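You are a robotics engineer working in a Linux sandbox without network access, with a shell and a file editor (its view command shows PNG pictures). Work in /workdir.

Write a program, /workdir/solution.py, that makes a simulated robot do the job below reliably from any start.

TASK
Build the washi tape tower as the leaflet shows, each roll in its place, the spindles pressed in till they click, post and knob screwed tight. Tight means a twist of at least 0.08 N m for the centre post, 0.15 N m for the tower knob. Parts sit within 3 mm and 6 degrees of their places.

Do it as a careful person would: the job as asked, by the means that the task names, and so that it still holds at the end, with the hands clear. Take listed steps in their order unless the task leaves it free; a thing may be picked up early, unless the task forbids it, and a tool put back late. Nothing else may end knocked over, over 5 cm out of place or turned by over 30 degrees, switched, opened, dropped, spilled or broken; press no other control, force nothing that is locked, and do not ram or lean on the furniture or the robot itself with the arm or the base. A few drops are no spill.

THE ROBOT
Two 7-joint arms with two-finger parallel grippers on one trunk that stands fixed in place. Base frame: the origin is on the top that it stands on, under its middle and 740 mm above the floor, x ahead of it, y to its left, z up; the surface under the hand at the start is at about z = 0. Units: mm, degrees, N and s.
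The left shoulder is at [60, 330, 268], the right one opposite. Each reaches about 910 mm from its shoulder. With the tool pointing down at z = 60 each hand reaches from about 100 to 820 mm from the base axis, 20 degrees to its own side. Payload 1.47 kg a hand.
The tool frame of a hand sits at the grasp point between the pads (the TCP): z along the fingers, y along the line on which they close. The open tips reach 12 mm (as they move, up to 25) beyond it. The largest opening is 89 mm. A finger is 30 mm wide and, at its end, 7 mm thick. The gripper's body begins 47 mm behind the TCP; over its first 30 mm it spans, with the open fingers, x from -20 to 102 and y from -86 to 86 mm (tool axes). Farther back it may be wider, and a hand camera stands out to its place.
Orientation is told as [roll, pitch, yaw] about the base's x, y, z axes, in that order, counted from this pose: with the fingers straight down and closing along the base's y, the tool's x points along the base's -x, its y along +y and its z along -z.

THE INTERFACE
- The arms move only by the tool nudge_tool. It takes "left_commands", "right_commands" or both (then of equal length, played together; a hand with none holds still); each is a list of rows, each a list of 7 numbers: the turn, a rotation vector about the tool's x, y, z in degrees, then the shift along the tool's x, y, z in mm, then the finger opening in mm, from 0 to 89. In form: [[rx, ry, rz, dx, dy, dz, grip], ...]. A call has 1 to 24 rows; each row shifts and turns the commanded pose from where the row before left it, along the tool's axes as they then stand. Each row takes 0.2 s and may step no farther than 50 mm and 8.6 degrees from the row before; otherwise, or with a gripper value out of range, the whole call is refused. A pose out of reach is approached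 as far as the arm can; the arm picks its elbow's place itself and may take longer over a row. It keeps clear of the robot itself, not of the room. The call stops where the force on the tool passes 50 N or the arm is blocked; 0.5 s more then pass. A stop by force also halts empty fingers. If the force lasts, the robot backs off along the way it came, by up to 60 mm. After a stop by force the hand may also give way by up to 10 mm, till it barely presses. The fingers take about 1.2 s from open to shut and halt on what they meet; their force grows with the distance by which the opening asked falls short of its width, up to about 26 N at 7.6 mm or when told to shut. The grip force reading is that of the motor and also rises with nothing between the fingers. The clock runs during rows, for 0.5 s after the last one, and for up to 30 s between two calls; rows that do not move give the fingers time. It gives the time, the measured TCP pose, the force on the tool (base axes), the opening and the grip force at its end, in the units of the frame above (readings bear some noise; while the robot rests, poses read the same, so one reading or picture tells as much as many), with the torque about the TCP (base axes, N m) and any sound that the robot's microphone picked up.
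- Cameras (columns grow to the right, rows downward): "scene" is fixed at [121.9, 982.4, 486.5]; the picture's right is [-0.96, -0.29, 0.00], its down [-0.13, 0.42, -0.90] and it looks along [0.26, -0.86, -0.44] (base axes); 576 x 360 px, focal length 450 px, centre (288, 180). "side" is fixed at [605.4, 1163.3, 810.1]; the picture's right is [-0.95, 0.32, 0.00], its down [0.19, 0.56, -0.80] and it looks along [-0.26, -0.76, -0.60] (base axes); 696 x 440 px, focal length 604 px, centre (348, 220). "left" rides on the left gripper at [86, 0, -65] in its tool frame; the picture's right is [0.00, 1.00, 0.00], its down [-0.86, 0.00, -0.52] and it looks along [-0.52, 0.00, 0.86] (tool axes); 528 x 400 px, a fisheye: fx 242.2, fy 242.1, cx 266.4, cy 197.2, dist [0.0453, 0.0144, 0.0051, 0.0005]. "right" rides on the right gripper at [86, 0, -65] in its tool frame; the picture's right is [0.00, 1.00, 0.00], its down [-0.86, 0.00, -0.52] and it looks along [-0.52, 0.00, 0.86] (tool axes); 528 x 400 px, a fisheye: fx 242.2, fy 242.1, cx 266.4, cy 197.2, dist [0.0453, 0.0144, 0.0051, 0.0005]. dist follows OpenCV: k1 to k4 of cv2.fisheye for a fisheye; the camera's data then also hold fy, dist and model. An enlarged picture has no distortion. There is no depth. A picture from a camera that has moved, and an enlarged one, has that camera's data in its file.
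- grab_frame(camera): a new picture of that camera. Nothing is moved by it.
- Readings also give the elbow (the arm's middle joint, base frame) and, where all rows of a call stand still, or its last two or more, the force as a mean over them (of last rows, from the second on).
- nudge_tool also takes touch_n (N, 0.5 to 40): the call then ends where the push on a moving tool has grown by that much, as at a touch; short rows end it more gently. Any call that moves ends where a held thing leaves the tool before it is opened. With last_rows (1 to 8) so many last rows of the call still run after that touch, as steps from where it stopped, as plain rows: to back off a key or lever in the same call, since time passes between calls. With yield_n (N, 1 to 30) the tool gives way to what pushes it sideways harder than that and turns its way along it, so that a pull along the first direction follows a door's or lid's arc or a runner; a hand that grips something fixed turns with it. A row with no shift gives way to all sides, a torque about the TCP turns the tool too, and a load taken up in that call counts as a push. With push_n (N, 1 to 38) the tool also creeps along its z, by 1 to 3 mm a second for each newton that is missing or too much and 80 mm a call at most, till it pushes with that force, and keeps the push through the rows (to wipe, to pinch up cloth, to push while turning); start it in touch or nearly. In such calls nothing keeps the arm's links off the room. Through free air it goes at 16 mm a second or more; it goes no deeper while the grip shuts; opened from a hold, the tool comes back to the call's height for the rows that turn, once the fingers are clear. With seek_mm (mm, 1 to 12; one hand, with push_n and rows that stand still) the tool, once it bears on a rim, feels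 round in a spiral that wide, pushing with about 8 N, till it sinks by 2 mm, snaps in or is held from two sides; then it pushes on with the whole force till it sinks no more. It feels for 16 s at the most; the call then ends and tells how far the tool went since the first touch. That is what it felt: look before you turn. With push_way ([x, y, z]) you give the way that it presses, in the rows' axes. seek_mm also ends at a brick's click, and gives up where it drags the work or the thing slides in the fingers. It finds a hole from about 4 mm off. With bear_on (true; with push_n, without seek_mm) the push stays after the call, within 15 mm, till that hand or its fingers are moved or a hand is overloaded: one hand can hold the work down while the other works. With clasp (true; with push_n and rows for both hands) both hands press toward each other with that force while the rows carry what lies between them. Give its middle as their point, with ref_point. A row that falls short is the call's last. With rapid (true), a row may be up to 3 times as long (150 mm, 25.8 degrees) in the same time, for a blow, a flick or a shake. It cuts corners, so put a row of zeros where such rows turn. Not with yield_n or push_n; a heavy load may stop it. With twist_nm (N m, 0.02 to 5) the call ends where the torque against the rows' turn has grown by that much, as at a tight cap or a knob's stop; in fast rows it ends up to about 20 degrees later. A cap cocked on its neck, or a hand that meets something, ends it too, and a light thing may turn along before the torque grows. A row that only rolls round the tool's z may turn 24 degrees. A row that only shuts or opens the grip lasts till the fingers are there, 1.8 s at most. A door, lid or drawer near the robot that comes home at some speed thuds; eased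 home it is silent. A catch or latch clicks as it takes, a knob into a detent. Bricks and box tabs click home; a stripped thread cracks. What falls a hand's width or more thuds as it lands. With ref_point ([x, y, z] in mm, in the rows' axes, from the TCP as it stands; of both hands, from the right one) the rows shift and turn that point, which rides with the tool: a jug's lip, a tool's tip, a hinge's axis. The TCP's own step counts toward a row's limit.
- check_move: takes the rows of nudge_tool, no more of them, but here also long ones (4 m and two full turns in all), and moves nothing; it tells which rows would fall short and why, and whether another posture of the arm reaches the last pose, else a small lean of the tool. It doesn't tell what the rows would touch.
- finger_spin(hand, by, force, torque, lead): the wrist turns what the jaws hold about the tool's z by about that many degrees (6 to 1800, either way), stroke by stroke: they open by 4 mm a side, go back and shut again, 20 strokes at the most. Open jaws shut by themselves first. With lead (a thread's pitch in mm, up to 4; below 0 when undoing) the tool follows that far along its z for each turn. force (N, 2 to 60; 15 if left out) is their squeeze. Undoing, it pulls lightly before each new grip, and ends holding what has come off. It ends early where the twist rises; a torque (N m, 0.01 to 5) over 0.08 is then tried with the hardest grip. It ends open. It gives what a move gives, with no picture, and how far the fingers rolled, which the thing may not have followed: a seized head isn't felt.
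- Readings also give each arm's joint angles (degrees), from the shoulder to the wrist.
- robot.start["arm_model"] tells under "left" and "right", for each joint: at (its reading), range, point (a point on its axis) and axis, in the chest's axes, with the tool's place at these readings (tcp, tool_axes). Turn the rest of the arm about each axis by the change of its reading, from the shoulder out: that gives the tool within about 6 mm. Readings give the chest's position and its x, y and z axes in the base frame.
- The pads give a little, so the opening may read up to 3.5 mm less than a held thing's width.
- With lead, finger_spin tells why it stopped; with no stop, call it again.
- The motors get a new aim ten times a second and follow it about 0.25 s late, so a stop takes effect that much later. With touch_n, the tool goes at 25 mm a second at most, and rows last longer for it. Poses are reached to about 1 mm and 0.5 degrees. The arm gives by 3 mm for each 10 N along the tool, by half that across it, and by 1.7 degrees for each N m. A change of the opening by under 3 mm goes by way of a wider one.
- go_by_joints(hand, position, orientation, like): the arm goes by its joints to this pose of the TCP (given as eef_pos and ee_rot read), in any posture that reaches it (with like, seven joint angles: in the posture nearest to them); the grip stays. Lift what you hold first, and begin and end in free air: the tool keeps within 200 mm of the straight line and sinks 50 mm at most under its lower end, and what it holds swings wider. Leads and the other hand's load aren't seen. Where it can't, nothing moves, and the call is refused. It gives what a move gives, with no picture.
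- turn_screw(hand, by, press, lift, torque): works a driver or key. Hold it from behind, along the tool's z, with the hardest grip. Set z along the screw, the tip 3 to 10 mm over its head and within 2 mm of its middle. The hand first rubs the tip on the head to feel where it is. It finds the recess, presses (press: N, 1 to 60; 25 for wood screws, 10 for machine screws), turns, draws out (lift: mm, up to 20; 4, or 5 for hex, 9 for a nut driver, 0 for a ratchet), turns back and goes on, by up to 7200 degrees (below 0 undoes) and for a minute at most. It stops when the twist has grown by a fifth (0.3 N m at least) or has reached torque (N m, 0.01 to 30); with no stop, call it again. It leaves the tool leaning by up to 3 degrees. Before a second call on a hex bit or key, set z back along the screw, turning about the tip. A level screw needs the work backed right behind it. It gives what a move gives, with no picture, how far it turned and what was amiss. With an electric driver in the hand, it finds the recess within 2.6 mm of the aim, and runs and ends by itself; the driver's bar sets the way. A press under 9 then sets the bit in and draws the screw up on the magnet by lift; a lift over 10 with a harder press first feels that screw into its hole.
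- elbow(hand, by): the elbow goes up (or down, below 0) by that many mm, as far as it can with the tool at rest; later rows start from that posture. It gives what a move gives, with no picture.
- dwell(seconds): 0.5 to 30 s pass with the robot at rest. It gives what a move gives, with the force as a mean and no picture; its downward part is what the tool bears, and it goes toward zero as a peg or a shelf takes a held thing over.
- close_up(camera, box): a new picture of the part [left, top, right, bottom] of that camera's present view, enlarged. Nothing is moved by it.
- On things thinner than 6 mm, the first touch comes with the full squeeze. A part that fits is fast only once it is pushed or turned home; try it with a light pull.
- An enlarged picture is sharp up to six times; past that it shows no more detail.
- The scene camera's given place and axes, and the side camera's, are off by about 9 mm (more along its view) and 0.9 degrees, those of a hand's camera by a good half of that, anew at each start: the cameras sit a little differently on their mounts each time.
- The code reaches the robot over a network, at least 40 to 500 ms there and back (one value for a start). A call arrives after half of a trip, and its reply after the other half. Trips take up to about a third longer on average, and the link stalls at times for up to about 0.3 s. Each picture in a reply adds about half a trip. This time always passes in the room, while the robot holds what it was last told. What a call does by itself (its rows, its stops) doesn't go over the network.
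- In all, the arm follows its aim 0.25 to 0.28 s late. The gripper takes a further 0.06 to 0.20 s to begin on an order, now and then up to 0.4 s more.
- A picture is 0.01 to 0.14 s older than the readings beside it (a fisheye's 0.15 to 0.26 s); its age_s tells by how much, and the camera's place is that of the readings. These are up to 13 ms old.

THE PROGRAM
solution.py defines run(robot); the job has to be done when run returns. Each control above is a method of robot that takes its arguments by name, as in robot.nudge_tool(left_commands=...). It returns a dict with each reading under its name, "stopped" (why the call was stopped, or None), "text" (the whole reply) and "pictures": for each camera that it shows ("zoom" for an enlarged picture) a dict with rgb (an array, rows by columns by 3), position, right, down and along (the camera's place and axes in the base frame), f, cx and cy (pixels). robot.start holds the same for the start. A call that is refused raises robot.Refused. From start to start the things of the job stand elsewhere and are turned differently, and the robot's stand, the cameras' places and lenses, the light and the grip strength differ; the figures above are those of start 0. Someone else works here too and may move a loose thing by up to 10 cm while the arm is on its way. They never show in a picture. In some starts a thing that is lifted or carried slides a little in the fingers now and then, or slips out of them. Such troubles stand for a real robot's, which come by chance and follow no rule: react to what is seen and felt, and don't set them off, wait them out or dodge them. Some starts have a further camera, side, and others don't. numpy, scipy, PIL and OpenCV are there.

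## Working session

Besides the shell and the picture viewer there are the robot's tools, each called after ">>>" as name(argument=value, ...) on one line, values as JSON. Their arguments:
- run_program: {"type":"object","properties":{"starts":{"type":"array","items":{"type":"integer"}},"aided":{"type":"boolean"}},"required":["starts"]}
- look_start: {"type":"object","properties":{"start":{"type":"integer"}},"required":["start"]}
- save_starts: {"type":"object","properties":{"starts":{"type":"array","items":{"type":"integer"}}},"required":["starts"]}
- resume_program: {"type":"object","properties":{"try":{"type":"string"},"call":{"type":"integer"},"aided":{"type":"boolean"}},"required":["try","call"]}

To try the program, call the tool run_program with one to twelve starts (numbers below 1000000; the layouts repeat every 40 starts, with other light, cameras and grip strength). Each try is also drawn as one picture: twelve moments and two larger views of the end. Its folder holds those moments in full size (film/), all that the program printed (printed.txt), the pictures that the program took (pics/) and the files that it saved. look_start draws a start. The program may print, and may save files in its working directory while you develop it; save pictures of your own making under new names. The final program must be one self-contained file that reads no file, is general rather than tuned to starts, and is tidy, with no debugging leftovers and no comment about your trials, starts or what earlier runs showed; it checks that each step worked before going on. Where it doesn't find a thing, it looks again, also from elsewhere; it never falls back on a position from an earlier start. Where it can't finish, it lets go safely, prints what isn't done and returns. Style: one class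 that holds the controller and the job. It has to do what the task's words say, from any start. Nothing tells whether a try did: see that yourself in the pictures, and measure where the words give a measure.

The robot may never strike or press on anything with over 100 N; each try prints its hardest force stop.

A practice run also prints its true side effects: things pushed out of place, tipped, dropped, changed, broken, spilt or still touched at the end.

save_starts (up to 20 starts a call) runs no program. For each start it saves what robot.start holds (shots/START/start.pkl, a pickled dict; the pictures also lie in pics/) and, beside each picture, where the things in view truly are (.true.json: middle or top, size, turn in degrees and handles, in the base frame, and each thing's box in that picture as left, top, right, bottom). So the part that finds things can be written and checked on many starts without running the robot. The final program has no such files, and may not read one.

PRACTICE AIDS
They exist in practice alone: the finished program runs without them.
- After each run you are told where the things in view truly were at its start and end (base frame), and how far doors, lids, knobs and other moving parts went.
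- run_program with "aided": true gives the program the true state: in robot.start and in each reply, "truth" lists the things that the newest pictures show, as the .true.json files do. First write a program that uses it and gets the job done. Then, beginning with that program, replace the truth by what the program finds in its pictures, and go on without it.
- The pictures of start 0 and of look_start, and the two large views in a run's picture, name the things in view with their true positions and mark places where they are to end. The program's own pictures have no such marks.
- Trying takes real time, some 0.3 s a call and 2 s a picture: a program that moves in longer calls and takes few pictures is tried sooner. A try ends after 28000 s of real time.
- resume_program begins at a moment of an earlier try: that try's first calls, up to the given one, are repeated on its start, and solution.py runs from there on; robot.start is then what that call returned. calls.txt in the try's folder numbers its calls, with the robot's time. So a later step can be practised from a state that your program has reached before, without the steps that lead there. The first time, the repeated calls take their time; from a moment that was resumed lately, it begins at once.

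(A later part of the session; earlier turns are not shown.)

```bash
cd /workdir && wc -l parts/*.py && cat parts/10_head.py parts/20_motion.py
```

```text
   84 parts/10_head.py
  270 parts/20_motion.py
  237 parts/30_vision.py
  163 parts/40_scan.py
  236 parts/50_survey.py
  141 parts/60_plan.py
  542 parts/70_job.py
   24 parts/90_debug.py
 1697 total
"""Builds the washi tape tower of the leaflet.

The hand cameras are calibrated on the coloured rings of the base. Every part is then found
by matching its outline to the pictures, measured again in the fingers, and set in by touch.
Lengths are in mm and angles in degrees, in the robot's base frame unless told otherwise.
"""
from itertools import product
from types import SimpleNamespace

import cv2
import numpy as np
from scipy.ndimage import median_filter, minimum_filter1d
from scipy.spatial.transform import Rotation

UP = np.array([0.0, 0.0, 1.0])
TOOL_DOWN = np.diag([-1.0, 1.0, -1.0])
CAMERA_AT = np.array([86.0, 0.0, -65.0])
CAMERA_AXES = np.array([[0.0, 1.0, 0.0], [-0.856, 0.0, -0.517], [-0.517, 0.0, 0.856]]).T
LYING = np.array([[0.0, 0.0, 1.0], [0.0, 1.0, 0.0], [-1.0, 0.0, 0.0]])
WRIST = 247.0
OPEN = 89.0
IN_HOLDER = 4.0

# The map of the table: its cell size and the x and y of its cells.
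CELL = 2.0
MAP_X, MAP_Y = np.arange(-40.0, 760.0, CELL), np.arange(-640.0, 1000.0, CELL)

# The leaflet's rolls in its order: colour, ring and the height of the roll's foot.
ROLLS = [
    ("brown", "brown", 15), ("green", "green", 15), ("red", "red", 15),
    ("cream", "brown", 45), ("teal", "green", 30), ("orange", "red", 30),
    ("black", "brown", 60), ("blue", "green", 45), ("yellow", "red", 45),
    ("purple", "green", 60), ("pink", "red", 60),
]

# Colours against the table, as logarithms: brightness, red to green, yellow to blue.
COLOURS = {
    "red": (-0.36, 0.42, 0.11), "orange": (-0.18, 0.20, 0.33), "yellow": (-0.04, -0.03, 0.32),
    "pink": (0.07, 0.13, -0.21), "green": (-0.30, -0.32, -0.02), "teal": (-0.22, -0.47, -0.40),
    "blue": (-0.27, -0.22, -0.60), "purple": (-0.20, 0.06, -0.49), "brown": (-0.41, 0.09, 0.03),
    "cream": (0.19, -0.11, -0.18), "black": (-0.60, -0.04, -0.14), "spindle": (-0.50, 0.10, 0.21),
    "post": (-0.46, 0.20, 0.55), "knob": (-0.62, 0.09, 0.03), "plate": (-0.42, 0.02, -0.13),
}

# For each kind of part: its width in the fingers, the height of the finger tips over its
# foot, and the height in the tower at which its foot meets the hole or pin that takes it.
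HANDLING = {
    "post": (15.7, 33.0, 25.0), "spindle": (26.0, 45.0, 15.0), "roll": (42.0, 4.0, 89.0),
    "wide roll": (42.0, 12.0, 89.0), "plate": (30.0, 2.0, 99.0), "knob": (27.5, 11.0, 99.0),
    "base": (6.0, 17.0, 0.0),
}

# The leans of the hand that are tried for a part, in this order.
LEANS = (0.0, 15.0, -15.0, 25.0, -25.0, 33.0)
STEEP_LEANS = (-45.0, -55.0)
# The offsets, as length and heading, at which a part is tried on its hole one after the other.
PROBES = [(0.0, 0)] * 2 + [(1.1, heading) for heading in (0, 180, 60, 240, 120, 300)] + [
    (2.0, heading) for heading in range(0, 1800, 150)]
# For the screwed parts: the twist in N m that they are turned to, the least that is taken for
# tight if the fingers slip before that, and the degrees of thread that run freely.
THREADS = {"post": (0.14, 0.10, 1400.0), "knob": (0.20, 0.18, 2100.0)}
# How a fallen part may lie: its tilt, the height of what it lies on, and whether it leans on something.
FALLS = [(0, 0, False), (90, 0, False), (0, 15, False), (90, 15, False),
         (8, 0, True), (28, 0, True), (78, 0, True), (102, 0, True)]

# The turned parts as (radius, height), from the foot up.
PROFILES = {
    "base": [(74, 0), (74, 15), (3, 15), (3, 25)],
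    "post": [(7.85, 0), (7.85, 66), (3, 66), (3, 82.5), (2, 84)],
    "spindle": [(13, 0.5), (13, 72), (11.4, 75), (5, 75), (5, 81), (3.8, 83)],
    "roll": [(21, 0), (21, 15), (16.5, 15), (15, 15)],
    "wide roll": [(21, 0), (21, 30), (16.5, 30), (15, 30)],
    "knob": [(10.7, 0), (10.7, 9.5), (13.65, 13.6), (13.65, 25.5), (9.6, 29.1)],
}
# Circles on which a part shows its colour.
SKINS = {
    "post": [(7.85, 25), (7.85, 40), (7.85, 55)],
    "spindle": [(13, 25), (13, 45), (13, 65)],
    "roll": [(18.8, 0), (18.8, 15)],
    "wide roll": [(18.8, 0), (18.8, 30)],
    "knob": [(5, 29.1), (12, 27), (13.7, 19)],
}
RING_CIRCLES = [(24.9, 15.45), (16.5, 15.45), (13.3, 15.0)]
SOCKETS = 46.0 * np.array([[1.0, 0.0, 0.0], [-0.5, 0.866, 0.0], [-0.5, -0.866, 0.0]])


class TowerBuilder:
    """The controller of the two arms and the job that they do."""

    def __init__(self, robot):
        self.robot = robot
        self.state = robot.start
        self.arms = {}
        for hand, side in (("left", 1), ("right", -1)):
            model = robot.start["arm_model"][hand]
            self.arms[hand] = SimpleNamespace(
                model=model, side=side, shoulder=np.array([*model["point"][0][:2], 0.0]),
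                aim=self.pose(hand), grip=OPEN, lens=self.view(hand, robot.start["pictures"][hand]),
                mount=np.zeros(6), calibrated=False, parked=False)
        self.chest = np.array(robot.start["chest position"], float)
        self.hand, self.clicks = "left", 0
        self.leaflet, self.boards, self.bare, self.first_look = 495.0, None, None, None
        self.base, self.base_lost, self.sockets = self.part("base", None, "base", None, 0.0), False, {}
        self.parts = [self.part("post", "post", "centre post", None, 15.0)]
        self.parts += [self.part("spindle", "spindle", f"spindle in the {ring} ring", ring, 6.0)
                       for ring in ("brown", "green", "red")]
        self.parts += [self.part("wide roll" if colour == "brown" else "roll", colour, f"{colour} roll", ring, height)
                       for colour, ring, height in ROLLS]
        self.parts += [self.part("plate", "plate", "plate", None, 81.0), self.part("knob", "knob", "knob", None, 90.0)]
        self.shapes = self.make_shapes()
        self.fixtures = [self.thing("column", arm.shoulder) for arm in self.arms.values()]
        self.fixtures.append(self.thing("column", np.zeros(3)))

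    # ------------------------------------------------------------------ geometry

    @staticmethod
    def turn(vector):
        """The rotation matrix of a rotation vector."""
        return cv2.Rodrigues(np.radians(np.asarray(vector, float)))[0]

    @staticmethod
    def turn_vector(matrix):
        return Rotation.from_matrix(matrix).as_rotvec(degrees=True)

    @staticmethod
    def ray(angle):
        """Level unit vectors for headings."""
        angle = np.radians(angle)
        return np.stack([np.cos(angle), np.sin(angle), np.zeros_like(angle)], -1)

    @staticmethod
    def heading(vector):
        return np.degrees(np.arctan2(vector[1], vector[0]))

    @staticmethod
    def wrap(angle):
        return (angle + 180.0) % 360.0 - 180.0

    @staticmethod
    def flat(vector):
        """The level length of vectors."""
        vector = np.asarray(vector)
        return np.sqrt(vector[..., 0] ** 2 + vector[..., 1] ** 2)

    @staticmethod
    def at_height(point, z):
        return np.array([point[0], point[1], z], float)

    def tool(self, heading, lean=0.0):
        """Tool axes with the camera's side towards heading; the wrist leans over to that side."""
        return self.turn(UP * (heading + 180.0)) @ TOOL_DOWN @ self.turn([0.0, -lean, 0.0])

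    # ------------------------------------------------------------------ arm model

    def forward(self, hand, joints):
        """The tool's pose and the joints' axes and points at these joint angles."""
        model = self.arms[hand].model
        rot, shift, axes, points = np.eye(3), self.chest, [], []
        for axis, point, angle in zip(model["axis"], model["point"], joints - model["at"]):
            axes.append(rot @ axis)
            points.append(rot @ point + shift)
            step = self.turn(np.array(axis) * angle)
            shift, rot = shift + rot @ (point - step @ point), rot @ step
        return (rot @ model["tcp"] + shift, rot @ np.array(model["tool_axes"]).T,
                np.array(axes), np.array(points))

    def posture(self, hand, pos, rot):
        """Joint angles with the elbow upright for a tool pose, or None if it is out of reach."""
        arm = self.arms[hand]
        low, high = np.array(arm.model["range"]).T + np.array([[4.0], [-4.0]])
        azimuth, roll, _ = self.wrist_angles(hand, pos, rot)
        joints = np.array([-arm.side * azimuth, 0.0, 0.0, 130.0, 0.0, 50.0, arm.side * roll])
        for _ in range(25):
            now, now_rot, axes, points = self.forward(hand, joints)
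            error = np.r_[pos - now, 3.5 * self.turn_vector(rot @ now_rot.T)]
            if np.linalg.norm(error) < 1.0:
                return joints
            jacobian = np.vstack([np.cross(axes, now - points).T, 200.0 * axes.T])
            jacobian[:, 2] = 0.0
            step = jacobian.T @ np.linalg.solve(jacobian @ jacobian.T + 50.0 * np.eye(6), error)
            joints = np.clip(joints + np.clip(np.degrees(step), -25.0, 25.0), low, high)
        return None

    def wrist_angles(self, hand, pos, rot):
        """The arm's azimuth, and the tool's roll and swing from the vertical relative to it."""
        azimuth = self.heading(pos - WRIST * rot[:, 2] - self.arms[hand].shoulder)
        swing = np.cross(-UP, rot[:, 2])
        angle = np.degrees(np.arctan2(np.linalg.norm(swing), -rot[2, 2]))
        swing *= angle / max(np.linalg.norm(swing), 1e-9)
        roll = self.wrap(self.heading(self.turn(-swing) @ rot[:, 0]) - azimuth)
        return azimuth, roll, swing

    # ------------------------------------------------------------------ motion

    @staticmethod
    def other(hand):
        return "right" if hand == "left" else "left"

    def pose(self, hand):
        rot = Rotation.from_euler("xyz", self.state[hand + "_ee_rot"], degrees=True).as_matrix()
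        return np.array(self.state[hand + "_eef_pos"], float), rot @ TOOL_DOWN

    def force(self, hand):
        return np.array(self.state.get(hand + "_mean force", self.state[hand + "_force"]), float)

    def gap(self, hand):
        return self.state[hand + "_finger_gap"]

    def call(self, control, **options):
        """Uses a control of the robot, notes its readings and counts the spindles that click in or pop out."""
        reply = getattr(self.robot, control)(**options)
        if "left_eef_pos" in reply:
            self.state = reply
        sounds = str(reply.get("heard", ""))
        if sounds: self.log("HEARD", control, sounds)
        self.clicks += sounds.count("snap") + sounds.count("click") - sounds.count("pop")
        return reply

    def follow(self, hand, poses, step=40.0, spin=20.0, rest=1, **guard):
        """Leads the tool through poses in straight rows. Returns why it stopped early, or None."""
        arm = self.arms[hand]
        rows, ends = [], []
        pos, rot = arm.aim
        for next_pos, next_rot in poses:
            turn = self.turn_vector(rot.T @ next_rot)
            rolls = np.linalg.norm(turn[:2]) < 1e-3 and np.linalg.norm(next_pos - pos) < 1e-3
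            count = max(np.linalg.norm(next_pos - pos) / step,
                        np.linalg.norm(turn) / (spin if rolls else min(spin, 8.4)), 1e-6)
            count = int(np.ceil(count - 1e-9))
            shift = (next_pos - pos) / count
            for _ in range(count):
                rows.append([*(turn / count), *(rot.T @ shift), arm.grip])
                pos, rot = pos + shift, rot @ self.turn(turn / count)
                ends.append((pos, rot))
        rows += [[0.0] * 6 + [arm.grip]] * rest
        ends += [(pos, rot)] * rest
        for first in range(0, len(rows), 24):
            batch = [[float(value) for value in row] for row in rows[first:first + 24]]
            stopped = self.call("nudge_tool", **{hand + "_commands": batch}, **guard)["stopped"]
            if stopped:
                now, now_rot = self.pose(hand)
                arm.aim = (now, arm.aim[1] if np.allclose(arm.aim[1], rot) else now_rot)
                return stopped
            arm.aim = ends[first + len(batch) - 1]
        return None

    def shift(self, hand, by, **options):
        pos, rot = self.arms[hand].aim
        return self.follow(hand, [(pos + by, rot)], **options)

    def arrive(self, hand, poses, **options):
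        """Follows poses through free air and makes sure that the tool ends at the last one."""
        pos, rot = poses[-1]
        for _ in range(4):
            stopped = self.follow(hand, poses, **options)
            if stopped:
                raise RuntimeError(f"the {hand} arm was stopped: {stopped}")
            now, now_rot = self.pose(hand)
            miss, skew = np.linalg.norm(now - pos), np.linalg.norm(self.turn_vector(now_rot.T @ rot))
            if miss < 2.0 and skew < 0.7:
                return
            self.arms[hand].aim, poses = (now, now_rot), [(pos, rot)]
            if miss > 25.0 or skew > 15.0:
                break
        raise RuntimeError(f"the {hand} arm does not reach {pos.round()}")

    def open_up(self, hand):
        """Makes sure that the fingers hold nothing, with little room taken."""
        if self.arms[hand].grip == 0.0:
            self.set_grip(hand, min(self.gap(hand) + 10.0, OPEN))

    def set_grip(self, hand, opening):
        self.arms[hand].grip = float(opening)
        self.follow(hand, [], rest=2)

    def jump(self, hand, pos, rot):
        """Goes by the joints into the posture with the elbow upright."""
        like = self.posture(hand, pos, rot)
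        angles = Rotation.from_matrix(rot @ TOOL_DOWN).as_euler("xyz", degrees=True)
        options = {} if like is None else {"like": like.tolist()}
        try:
            stopped = self.call("go_by_joints", hand=hand, position=pos.tolist(), orientation=angles.tolist(),
                                **options)["stopped"]
        except self.robot.Refused:
            return False
        self.arms[hand].aim = self.pose(hand) if stopped else (pos, rot)
        return not stopped

    def keep_back(self, pos, rot):
        """The nearest pose at which the hand and its load stay in front of the leaning leaflets."""
        corners = np.array([[112, 15, -65], [112, -15, -65], [-55, 0, -82], [0, 92, -44], [0, -92, -44],
                            [60, 0, 40], [-60, 0, 40], [0, 45, 70], [0, -45, 70], [0, 0, -WRIST]])
        beyond = ((pos + corners @ rot.T) @ [1.0, 0.0, -0.55]).max() - self.leaflet + 15.0
        return pos - [max(beyond, pos[0] - self.leaflet - 30.0, 0.0), 0.0, 0.0], rot

    def route(self, hand, start, goal):
        """Poses from start to goal that sweep round the shoulder within the wrist's range."""
        shoulder = self.arms[hand].shoulder
        ends = []
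        for pos, rot in (start, goal):
            _, roll, swing = self.wrist_angles(hand, pos, rot)
            ends.append(np.r_[self.heading(pos - shoulder), self.flat(pos - shoulder), pos[2], roll, swing])
        change = ends[1] - ends[0]
        turns = abs(change[0]) + abs(change[3]) + np.linalg.norm(change[4:])
        length = np.linalg.norm([np.radians(change[0]) * max(ends[0][1], ends[1][1]), *change[1:3]])
        count = int(max(length / 36.0, turns / 7.5)) + 1
        poses = []
        for share in np.arange(1, count) / count:
            azimuth, radius, z, roll, *swing = ends[0] + share * change
            radius = max(radius, min(300.0, radius + 4.0 * abs(change[0]) * share * (1 - share)))
            pos = self.at_height(shoulder + radius * self.ray(azimuth), z)
            swing = self.turn(swing)
            azimuth = self.heading(pos + WRIST * swing @ UP - shoulder)
            poses.append(self.keep_back(pos, swing @ self.tool(azimuth + roll)))
        return poses + [goal]

    def way_to(self, hand, pos, rot, height):
        """Poses that rise, cross the table in front of the leaflets and come down at a pose."""
        ends = []
        for end_pos, end_rot in (self.arms[hand].aim, (pos, rot)):
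            high = self.at_height(end_pos, max(end_pos[2], height))
            ends.append([(high, end_rot), self.keep_back(high, end_rot)])
        return ends[0] + self.route(hand, ends[0][1], ends[1][1]) + [ends[1][0], (pos, rot)]

    def travel(self, hand, pos, rot, height=190.0):
        """Goes to a pose over the top of all things, with the other arm out of the way."""
        self.park(self.other(hand))
        self.arms[hand].parked, self.hand = False, hand
        self.arrive(hand, self.way_to(hand, pos, rot, height))

    def reachable(self, hand, pos, rot):
        """Asks the robot whether the way to a pose is open to the arm."""
        self.park(self.other(hand))
        poses = self.way_to(hand, pos, rot, 190.0)
        poses = poses[:2] + poses[2:-3][::len(poses) // 19 + 1] + poses[-3:]
        rows = [[*map(float, self.turn_vector(rot0.T @ rot1)), *map(float, rot0.T @ (pos1 - pos0)), 60.0]
                for (pos0, rot0), (pos1, rot1) in zip([self.arms[hand].aim] + poses, poses)]
        text = self.call("check_move", **{hand + "_commands": rows})["text"]
        if "every row is in reach" not in text: self.log("check", hand, pos, text[:300])
        return "every row is in reach" in text

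    def park(self, hand):
        """Takes an arm up and to its own side, with the elbow upright."""
        arm = self.arms[hand]
        if arm.parked:
            return
        pos, rot = arm.aim
        near = arm.shoulder + 330.0 * self.ray(self.heading(pos - arm.shoulder)) + 330.0 * UP
        self.follow(hand, [(self.at_height(pos, max(pos[2], 260.0)), rot), (near, rot)])
        place = arm.shoulder + 320.0 * self.ray(50.0 * arm.side) + 330.0 * UP, self.tool(50.0 * arm.side)
        if not self.jump(hand, *place):
            self.arrive(hand, self.way_to(hand, *place, 330.0))
        arm.parked = True
```

```bash
cd /workdir && cat parts/30_vision.py parts/40_scan.py
```

```text
    # ------------------------------------------------------------------ shapes

    def circle(self, radius, height, centre=np.zeros(3)):
        """Rows of point, tangent and the normal of a face that must be in view."""
        angles = np.linspace(0.0, 360.0, int(np.clip(3.0 * radius, 12, 90)), endpoint=False)
        out = self.ray(angles)
        return np.hstack([centre + radius * out + height * UP, self.ray(angles + 90.0), 0.0 * out])

    def line(self, start, end, face=np.zeros(3)):
        length = np.linalg.norm(end - start)
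        count = int(max(length / 2.5, 1))
        points = start + np.outer((np.arange(count) + 0.5) / count, end - start)
        return np.hstack([points, np.tile([*(end - start) / length, *face], (count, 1))])

    def make_shapes(self):
        """For each kind of thing its sharp edges, its turned sides and cylinders that fill it."""
        shapes = {}
        for kind, profile in PROFILES.items():
            spans = [(*low, *high) for low, high in zip(profile, profile[1:]) if high[1] > low[1]]
            shapes[kind] = SimpleNamespace(
                edges=[self.circle(*corner) for corner in profile],
                sides=[(r0, z0, z1) for r0, z0, r1, z1 in spans if r0 == r1],
                solids=[(0.0, 0.0, min(r0, r1), z0, z1) for r0, z0, r1, z1 in spans])
        for kind, circles in SKINS.items():
            shapes[kind].skin = np.vstack([self.circle(*circle)[:, :3] for circle in circles])
        shapes["base"].edges += [self.circle(*ring, socket) for socket in SOCKETS for ring in RING_CIRCLES]
        plate = shapes["plate"] = SimpleNamespace(edges=[self.circle(3.7, 9.0)], sides=[], solids=[])
        plate.skin = np.vstack([self.line(0.2 * socket, 0.8 * socket)[:, :3] for socket in SOCKETS]) + 9.0 * UP
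        for socket in SOCKETS:
            out = socket / 46.0
            side = np.cross(UP, out)
            corners = [along * out + across * side
                       for along, across in ((8.66, -15), (60, -15), (60, 15), (8.66, 15))]
            for start, end in zip(corners, corners[1:]):
                plate.edges += [self.line(start + 9.0 * UP, end + 9.0 * UP),
                                self.line(start, end, np.cross(end - start, UP))]
            plate.edges.append(self.circle(5.7, 9.0, socket))
            plate.solids += [(*(along * out[:2]), 15.0, 0.0, 9.0) for along in (10.0, 28.0, 45.0)]
        for shape in shapes.values():
            shape.edges = np.vstack(shape.edges)
        shapes["holder"] = SimpleNamespace(solids=[(0.0, 0.0, 40.0, 0.0, 16.0)])
        shapes["column"] = SimpleNamespace(solids=[(0.0, 0.0, 64.0, 0.0, 15.0), (0.0, 0.0, 50.0, 0.0, 330.0)])
        return shapes

    @staticmethod
    def thing(kind, pos, rot=np.eye(3)):
        return SimpleNamespace(kind=kind, pos=np.array(pos, float), rot=rot)

    @staticmethod
    def part(kind, colour, name, ring, height):
        width, depth, entry = HANDLING[kind]
        return SimpleNamespace(
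            kind=kind, colour=colour, name=name, ring=ring, height=height, width=width, depth=depth, entry=entry,
            pos=None, rot=np.eye(3), last_seen=None, hand=None, in_hand=None, mishaps=0, slid=False,
            placed=False, wound=0.0, fast=kind not in THREADS)

    @staticmethod
    def tips(gap):
        """How far the finger tips reach beyond the TCP."""
        return np.interp(gap, [16, 26, 42, 58, 74, 89], [25.0, 24.8, 23.6, 21.2, 17.5, 12.0])

    def hand_boxes(self, gap):
        """The hand as boxes in the tool frame: rows of lower and upper corners."""
        tip, half = self.tips(gap), gap / 2.0
        finger = [(-15.5, half, tip - 42, 15.5, half + 7, tip), (-9, half, tip - 50, 9, half + 13, tip - 9),
                  (-14, half, -48, 14, half + 30, tip - 45), (-14, 0, -80, 14, half + 47, -44)]
        mirrored = [(x0, -y1, z0, x1, -y0, z1) for x0, y0, z0, x1, y1, z1 in finger]
        body = [(-24, -50, -100, 24, 50, -47), (-37, -50, -200, 37, 50, -100), (-55, -25, -119, -32, 25, -82),
                (30, -15, -99, 112, 15, -65)]
        return np.array(finger + mirrored + body, float)

    # ------------------------------------------------------------------ pictures

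    def view(self, hand, picture):
        """A picture with the camera and the hand as they stood when it was taken."""
        return SimpleNamespace(
            hand=hand, rgb=picture["rgb"],
            origin=np.array(picture["position"], float),
            axes=np.array([picture["right"], picture["down"], picture["along"]], float).T,
            focal=np.array([picture["f"], picture.get("fy", picture["f"])]),
            centre=np.array([picture["cx"], picture["cy"]]), dist=picture.get("dist"),
            tool=self.pose(hand), gap=self.gap(hand))

    def grab(self, hand):
        return self.view(hand, self.call("grab_frame", camera=hand)["pictures"][hand])

    def zoom(self, hand, things, margin=8.0):
        """An enlarged picture of things."""
        lens, (pos, rot) = self.arms[hand].lens, self.pose(hand)
        lens.origin, lens.axes = pos + rot @ CAMERA_AT, rot @ CAMERA_AXES
        points, across = self.contours(lens.origin, things)
        pixels = self.project(lens, np.vstack([points + margin * across, points - margin * across]))
        size = np.array(lens.rgb.shape[1::-1]) - 1
        low, high = np.clip(pixels.min(0), 0, size), np.clip(pixels.max(0), 0, size)
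        side = np.clip((high - low).max(), 80, 300)
        low = np.clip((low + high - side) / 2, 0, size - side)
        reply = self.call("close_up", camera=hand, box=[int(value) for value in (*low, *(low + side))])
        return self.view(hand, reply["pictures"]["zoom"])

    def camera(self, view):
        """The place and axes of a view's camera, corrected for the error of its mount."""
        mount = self.arms[view.hand].mount
        return view.origin + view.axes @ mount[:3], view.axes @ self.turn(mount[3:])

    def project(self, view, points):
        origin, axes = self.camera(view)
        local = (points - origin) @ axes
        if view.dist is None:
            scale = 1.0 / np.maximum(local[..., 2], 1e-3)
        else:
            radius = self.flat(local) + 1e-9
            angle = np.arctan2(radius, local[..., 2])
            scale = angle * np.polyval([*view.dist[::-1], 1.0], angle ** 2) / radius
        return (view.centre + view.focal * local[..., :2] * scale[..., None]).astype(np.float32)

    def sample(self, view, points):
        """The picture's colours at an array of points with two leading axes."""
        if not hasattr(view, "smooth"):
            view.smooth = cv2.GaussianBlur(view.rgb.astype(np.float32), (0, 0), 0.6 if view.dist is not None else 1.0)
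        return cv2.remap(view.smooth, self.project(view, points), None, cv2.INTER_LINEAR,
                         borderMode=cv2.BORDER_REPLICATE)

    def visible(self, view, points, things=()):
        """Which points are in the picture and hidden neither by the fingers nor by things."""
        eye = self.camera(view)[0]
        pixels = self.project(view, points)
        seen = ((pixels > 4) & (pixels < np.array(view.rgb.shape[1::-1]) - 5)).all(-1)
        if view.dist is not None:
            seen &= self.flat(pixels - view.centre) < 1.1 * view.focal[0]
        pos, rot = view.tool
        start, way = (eye - pos) @ rot, (points - eye) @ rot + 1e-9
        for box in self.hand_boxes(view.gap)[:9]:
            low, high = (box[:3] - 0.7 - start) / way, (box[3:] + 0.7 - start) / way
            enter, leave = np.minimum(low, high).max(-1), np.maximum(low, high).min(-1)
            seen &= (enter > leave) | (enter > 0.99) | (leave < 0.0)
        return seen & self.in_sight(eye, points, things)

    def in_sight(self, eye, points, things):
        seen = np.ones(points.shape[:-1], bool)
        for thing in things:
            start, way = (eye - thing.pos) @ thing.rot, (points - eye) @ thing.rot + 1e-9
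            for x, y, radius, bottom, top in self.shapes[thing.kind].solids:
                low, high = (bottom + 0.2 - start[2]) / way[..., 2], (top - 0.2 - start[2]) / way[..., 2]
                enter, leave = np.maximum(np.minimum(low, high), 0.0), np.minimum(np.maximum(low, high), 1.0)
                off = start[:2] - (x, y)
                nearest = np.clip(-way[..., :2] @ off / self.flat(way) ** 2, enter, leave)
                seen &= (enter > leave) | (self.flat(off + nearest[..., None] * way[..., :2]) > radius - 0.25)
        return seen

    def contours(self, eye, things):
        """Points on the edges of things as seen from eye, and across each edge a unit step."""
        points, tangents = [], []
        for thing in things:
            shape, start = self.shapes[thing.kind], (eye - thing.pos) @ thing.rot
            rows = [shape.edges[np.einsum("ij,ij->i", shape.edges[:, 6:], start - shape.edges[:, :3]) >= 0.0]]
            for radius, bottom, top in shape.sides:
                if self.flat(start) > radius + 1.0:
                    spread = np.degrees(np.arccos(radius / self.flat(start)))
                    for out in radius * self.ray(self.heading(start) + np.array([-spread, spread])):
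                        rows.append(self.line(out + bottom * UP, out + top * UP))
            rows = np.vstack(rows)
            points.append(thing.pos + rows[:, :3] @ thing.rot.T)
            tangents.append(rows[:, 3:6] @ thing.rot.T)
        points, tangents = np.vstack(points), np.vstack(tangents)
        across = np.cross(points - eye, tangents)
        return points, across / np.linalg.norm(across, axis=1, keepdims=True)

    def outline(self, view, things, others):
        points, across = self.contours(self.camera(view)[0], things)
        seen = self.visible(view, points, [*things, *others])
        return points[seen], across[seen]

    def edge_profiles(self, view, points, across, offsets):
        """How strong an edge is, from 0 to 1, at these offsets across each point."""
        pixel = np.median(np.linalg.norm(points - view.origin, axis=1)) / view.focal[0]
        colours = self.sample(view, points[:, None] + across[:, None] * offsets[:, None])
        half = max(int(round(1.0 * pixel / (offsets[1] - offsets[0]))), 1)
        padded = np.pad(colours, ((0, 0), (half, half), (0, 0)), mode="edge")
        change = np.linalg.norm(padded[:, 2 * half:] - padded[:, :-2 * half], axis=2)
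        change /= colours.mean(2) + 25.0
        return change / (change + 0.12), pixel

    def match(self, views, things, spread, others=(), axes=np.eye(3), search=True):
        """Moves things as one body till their outline lies on the edges in the pictures.

        spread tells how far each of three shifts and three turns about axes may be off, and
        with six more numbers the same for the camera's mount. Returns how good the match is.
        """
        spread = np.r_[spread, np.zeros(12 - len(spread))]
        free = spread > 0
        random = np.random.default_rng(0)
        total, quality = np.zeros(free.sum()), 0.0
        for stage in range(3):
            pivot, slopes, profiles, pixels = things[0].pos, [], [], []
            reach = 2.5 * spread[:3].max() + 2.0 if search and stage == 0 else 3.0
            offsets = np.arange(-reach, reach + 0.01, 0.1)
            for view in views:
                points, across = self.outline(view, things, others)
                if len(points) < 8:
                    continue
                eye, eye_axes = self.camera(view)
                slopes.append(np.hstack([
                    across @ axes, np.radians(np.cross(points - pivot, across)) @ axes,
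                    -across @ view.axes, -np.radians(np.cross(points - eye, across)) @ eye_axes])[:, free])
                profile, pixel = self.edge_profiles(view, points, across, offsets)
                profiles.append(profile)
                pixels.append(np.full(len(points), max(pixel, 0.2)))
            if not slopes:
                return 0.0
            slopes, profiles, pixels = np.vstack(slopes), np.vstack(profiles), np.concatenate(pixels)
            step = np.zeros(free.sum())
            if search and stage == 0:
                some = random.permutation(len(slopes))[:400]
                for scale in (1.0, 0.4, 0.15):
                    trials = step + scale * spread[free] * random.uniform(-2.0, 2.0, (1500, len(step)))
                    index = np.clip(np.rint((trials @ slopes[some].T + reach) / 0.1), 0, len(offsets) - 1)
                    step = trials[profiles[some, index.astype(int)].mean(1).argmax()]
            peaks = np.zeros_like(profiles)
            inner = profiles[:, 1:-1]
            peaks[:, 1:-1] = inner * ((inner >= profiles[:, :-2]) & (inner > profiles[:, 2:]))
            for width in (2.5, 1.8, 1.3, 1.3):
                miss = (offsets - (slopes @ step)[:, None]) / (width * pixels[:, None])
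                scores = peaks * np.exp(-0.5 * miss ** 2)
                weights = (scores.max(1) / pixels) ** 2
                prior = 1.0 / spread[free] ** 2
                step = np.linalg.solve((slopes.T * weights) @ slopes + np.diag(prior),
                                       slopes.T @ (weights * offsets[scores.argmax(1)]) - prior * total)
            total += step
            quality = scores.max(1).mean()
            change = np.zeros(12)
            change[free] = step
            self.arms[views[0].hand].mount += change[6:]
            turn = self.turn(axes @ change[3:6])
            for thing in things:
                thing.pos, thing.rot = pivot + turn @ (thing.pos - pivot) + axes @ change[:3], turn @ thing.rot
        return quality

    # ------------------------------------------------------------------ searching the table

    def plan_view(self, view):
        """The picture laid onto the table: its edges by their doubled angle, its warmth, and a weight."""
        if not hasattr(view, "plan"):
            eye, span = self.camera(view)[0], np.arange(-240, 241) * CELL
            around = np.dstack([*np.meshgrid(span, span), np.full((481, 481), -eye[2])])
            colours = self.sample(view, eye + around)
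            slope = cv2.Sobel(colours, -1, 1, 0) + 1j * cv2.Sobel(colours, -1, 0, 1)
            edge = (slope ** 2).sum(2) / (4.0 * (colours.mean(2) + 25.0)) ** 2
            edge /= np.abs(edge) + 0.12 * np.sqrt(np.abs(edge)) + 1e-6
            weight = np.clip(1.0 - (self.flat(around) / (1.3 * eye[2])) ** 2, 0.0, 1.0)
            weight[weight > 0] *= self.visible(view, (eye + around)[weight > 0], self.fixtures)
            weight = cv2.erode(weight, np.ones((5, 5)))
            warmth = (colours[..., 0] - colours[..., 2]) / (colours.sum(2) + 15.0)
            view.plan = (np.dstack([edge.real, edge.imag, warmth, weight > 0]) * weight[..., None]).astype(np.float32)
        return view.plan

    def level(self, view, z, x=MAP_X[None], y=MAP_Y[:, None]):
        """The edges and weights of a view at points of height z, by default at the map's cells."""
        eye = self.camera(view)[0]
        scale = eye[2] / (eye[2] - z) / CELL
        u, v = np.broadcast_arrays((x - eye[0]) * scale + 240, (y - eye[1]) * scale + 240)
        return cv2.remap(self.plan_view(view), u.astype(np.float32), v.astype(np.float32), cv2.INTER_LINEAR)

    def scan(self, views, kind, rot, z, levels):
        """For each cell of the map, how well the edges fit a thing that lies there."""
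        thing, eye = self.thing(kind, z * UP, rot), 1e4 * UP + 1.0
        points, across = self.contours(eye, [thing])
        keep = self.in_sight(eye, points, [thing]) & (points[:, 2] > 3.0)
        points, normals = points[keep], (across[keep, 0] + 1j * across[keep, 1]) ** 2
        score = 0.0
        heights = np.round(points[:, 2] / 5.0) * 5.0
        half = int(self.flat(points).max() / CELL) + 2
        for height in np.unique(heights):
            if height not in levels:
                total = sum(self.level(view, height) for view in views)
                levels[height] = total[..., :2] / (total[..., 3:] + 0.25)
            kernel = np.zeros((2 * half + 1,) * 2, complex)
            cells = np.rint(points[heights == height, 1::-1] / CELL).astype(int) + half
            np.add.at(kernel, tuple(cells.T), normals[heights == height] / len(points))
            score += cv2.filter2D(levels[height][..., 0], -1, kernel.real)
            score += cv2.filter2D(levels[height][..., 1], -1, kernel.imag)
        radius, bottom, top = (self.shapes[kind].sides or [(0, 0, 0)])[0]
        if top - bottom > 50.0:
            sides, weight = 0.0, 2.0
            for view in views:
                eye = self.camera(view)[0]
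                out = (MAP_X[None] - eye[0]) + 1j * (MAP_Y[:, None] - eye[1]) + 1e-3
                side = (1j * out / np.abs(out)).astype(np.complex64)
                normal = side ** 2
                for sign in (-radius, radius):
                    for height in (25.0, 40.0, 55.0, 68.0):
                        edge = self.level(view, height, MAP_X + sign * side.real, MAP_Y[:, None] + sign * side.imag)
                        sides += edge[..., 0] * normal.real + edge[..., 1] * normal.imag
                        weight += edge[..., 3]
            score = 0.4 * score + 0.6 * sides / weight
        return score

    def candidates(self, views, kind, poses, count, levels, allowed=True):
        """The best places for a thing in any of these poses, each a turn and a height."""
        scores = np.array([self.scan(views, kind, rot, z, levels) for rot, z in poses])
        best, found = scores.max(0) * allowed, []
        for _ in range(count):
            row, column = np.unravel_index(best.argmax(), best.shape)
            rot, z = poses[scores[:, row, column].argmax()]
            found.append(self.thing(kind, [MAP_X[column], MAP_Y[row], z], rot))
            found[-1].score = best[row, column]
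            cv2.circle(best, (int(column), int(row)), 10, 0.0, -1)
        return found

    def colour(self, views, thing, others=()):
        """A part's colour against the table round it: brightness, red to green, yellow to blue."""
        shape, tints = self.shapes[thing.kind], []
        for view in views:
            points = thing.pos + shape.skin @ thing.rot.T
            points = points[self.visible(view, points, [thing, *others])]
            ground = self.at_height(thing.pos, 0.0) + self.circle(45.0, 0.0)[:, :3]
            ground = ground[self.visible(view, ground, [thing, *others])]
            if len(points) > 5 and len(ground) > 20 and self.flat(thing.pos - view.origin) < 1.1 * view.origin[2]:
                own, table = (np.log(np.median(self.sample(view, p[None])[0], 0) + 10.0) for p in (points, ground))
                tints.append(own - table)
        if not tints:
            return np.full(3, 9.0)
        red, green, blue = np.median(tints, 0)
        return np.array([(red + green + blue) / 3.0, red - green, (red + green) / 2.0 - blue])

    def mismatch(self, part, colour):
        return np.linalg.norm((colour - COLOURS[part.colour]) / [0.22, 0.06, 0.08])

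    def map_table(self, views):
        """Finds the foot of the leaflets and the cells that lie on the table before them."""
        total = sum(self.level(view, 0.0) for view in views)
        warmth, seen = total[..., 2] / (total[..., 3] + 1e-6), total[..., 3] > 0.05
        reach = np.hypot(MAP_X - self.base.pos[0], MAP_Y[:, None] - self.base.pos[1])
        warmth /= np.median(warmth[seen & (reach < 200.0)])
        wood = (seen & (warmth > 0.6)).astype(np.float32)
        _, labels, stats, _ = cv2.connectedComponentsWithStats((seen & (warmth < 0.6)).astype(np.uint8))
        paper = (labels > 0) & (stats[labels, cv2.CC_STAT_AREA] > 900)
        onset = paper & (np.roll(cv2.blur(wood, (61, 1)), 31, 1) > 0.55) & (MAP_X > self.base.pos[0] + 80.0)
        feet = np.where(onset.any(1), MAP_X[onset.argmax(1)], MAP_X[-1])
        self.leaflet = np.median(feet[np.abs(MAP_Y - self.base.pos[1]) < 150.0])
        self.boards = minimum_filter1d(np.minimum(median_filter(feet, 15), self.leaflet + 185.0), 9)
        self.bare = cv2.blur(wood, (45, 45)) * (MAP_X < self.boards[:, None])

    def tones(self, view, points, things):
        """For a grid of points, the logarithms of their colours against the wood round them, and weights."""
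        eye = self.camera(view)[0]
        weight = np.clip(1.0 - (self.flat(points - eye) / (1.3 * eye[2])) ** 2, 0.0, 1.0)
        weight[weight > 0] *= self.visible(view, points[weight > 0], things)
        weight = cv2.erode(weight * (MAP_X < self.boards[:, None] - 4.0), np.ones((3, 3)))[..., None]
        tones, plain = np.log(self.sample(view, points) + 10.0), weight > 0
        for _ in range(2):
            sums = cv2.blur(np.dstack([tones * plain, plain]), (41, 41))
            local = tones - sums[..., :3] / (sums[..., 3:] + 1e-6)
            plain = plain & (np.linalg.norm(local, axis=2, keepdims=True) < 0.25)
        return local, weight

    def mark_changes(self, views, things):
        """Notes with each view where the table and the base look neither bare nor as they first did."""
        old_views, old_things = self.first_look
        grid = np.dstack([*np.meshgrid(MAP_X, MAP_Y), np.zeros(self.bare.shape)])
        on_base = self.flat(grid - self.base.pos) < 74.0
        grid[on_base, 2] = 15.0
        old_grid = grid.copy()
        old_grid[on_base] = old_things[0].pos + (grid[on_base] - self.base.pos) @ self.base.rot @ old_things[0].rot.T
        weights, sums, squares = 1e-6, 0.0, 0.0
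        for view in old_views:
            tones, weight = self.tones(view, old_grid, old_things)
            weights, sums, squares = weights + weight, sums + weight * tones, squares + weight * tones ** 2
        usual = sums / weights
        scatter = np.sqrt(np.maximum(squares / weights - usual ** 2, 0.0).sum(2))
        for view in views:
            tones, weight = self.tones(view, grid, things)
            change = np.minimum(np.linalg.norm(tones - usual, axis=2) - scatter, np.linalg.norm(tones, axis=2))
            view.change = np.dstack([np.clip(change / 0.15 - 0.2, 0.0, 1.0), np.ones_like(change)]) * weight

    def change_at(self, views, points):
        """How new, from 0 to 1, the views look at these points."""
        total = 0.0
        for view in views:
            eye = self.camera(view)[0]
            slant = (points - eye)[..., :2] / (eye[2] - points[..., 2:])
            on_base = self.flat(eye[:2] + slant * (eye[2] - 15.0) - self.base.pos[:2]) < 74.0
            cells = (eye[:2] + slant * (eye[2] - 15.0 * on_base[..., None]) - [MAP_X[0], MAP_Y[0]]) / CELL
            cells = np.clip(np.rint(cells).astype(int), 0, [len(MAP_X) - 1, len(MAP_Y) - 1])
            total = total + view.change[cells[..., 1], cells[..., 0]]
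        return total[..., 0] / (total[..., 1] + 0.15)

    def covering(self, views, kind, centre, tilt, floor):
        """The pose near centre, with this tilt and over this floor, in which a part covers most of a change."""
        shape, options = self.shapes[kind], []
        edges = shape.edges[:, :3]
        body = np.vstack([shape.skin[::len(shape.skin) // 24 + 1], edges[::len(edges) // 24 + 1]])
        shifts = np.array(list(product(range(-24, 25, 3), range(-24, 25, 3), [0])))
        for heading in range(0, 360 if tilt or kind == "plate" else 1, 10):
            rot = self.turn(UP * heading) @ self.turn([0.0, tilt, 0.0])
            places = shifts + self.at_height(centre - rot @ body.mean(0), floor - (edges @ rot[2]).min())
            points = places[:, None] + body @ rot.T
            buried = (self.flat(points - self.base.pos) < 71.0) & (points[..., 2] < 11.0)
            scores = self.change_at(views, points).mean(1) - 3.0 * buried.mean(1)
            options.append((scores.max(), self.thing(kind, places[scores.argmax()], rot)))
        return max(options, key=lambda option: option[0])
```

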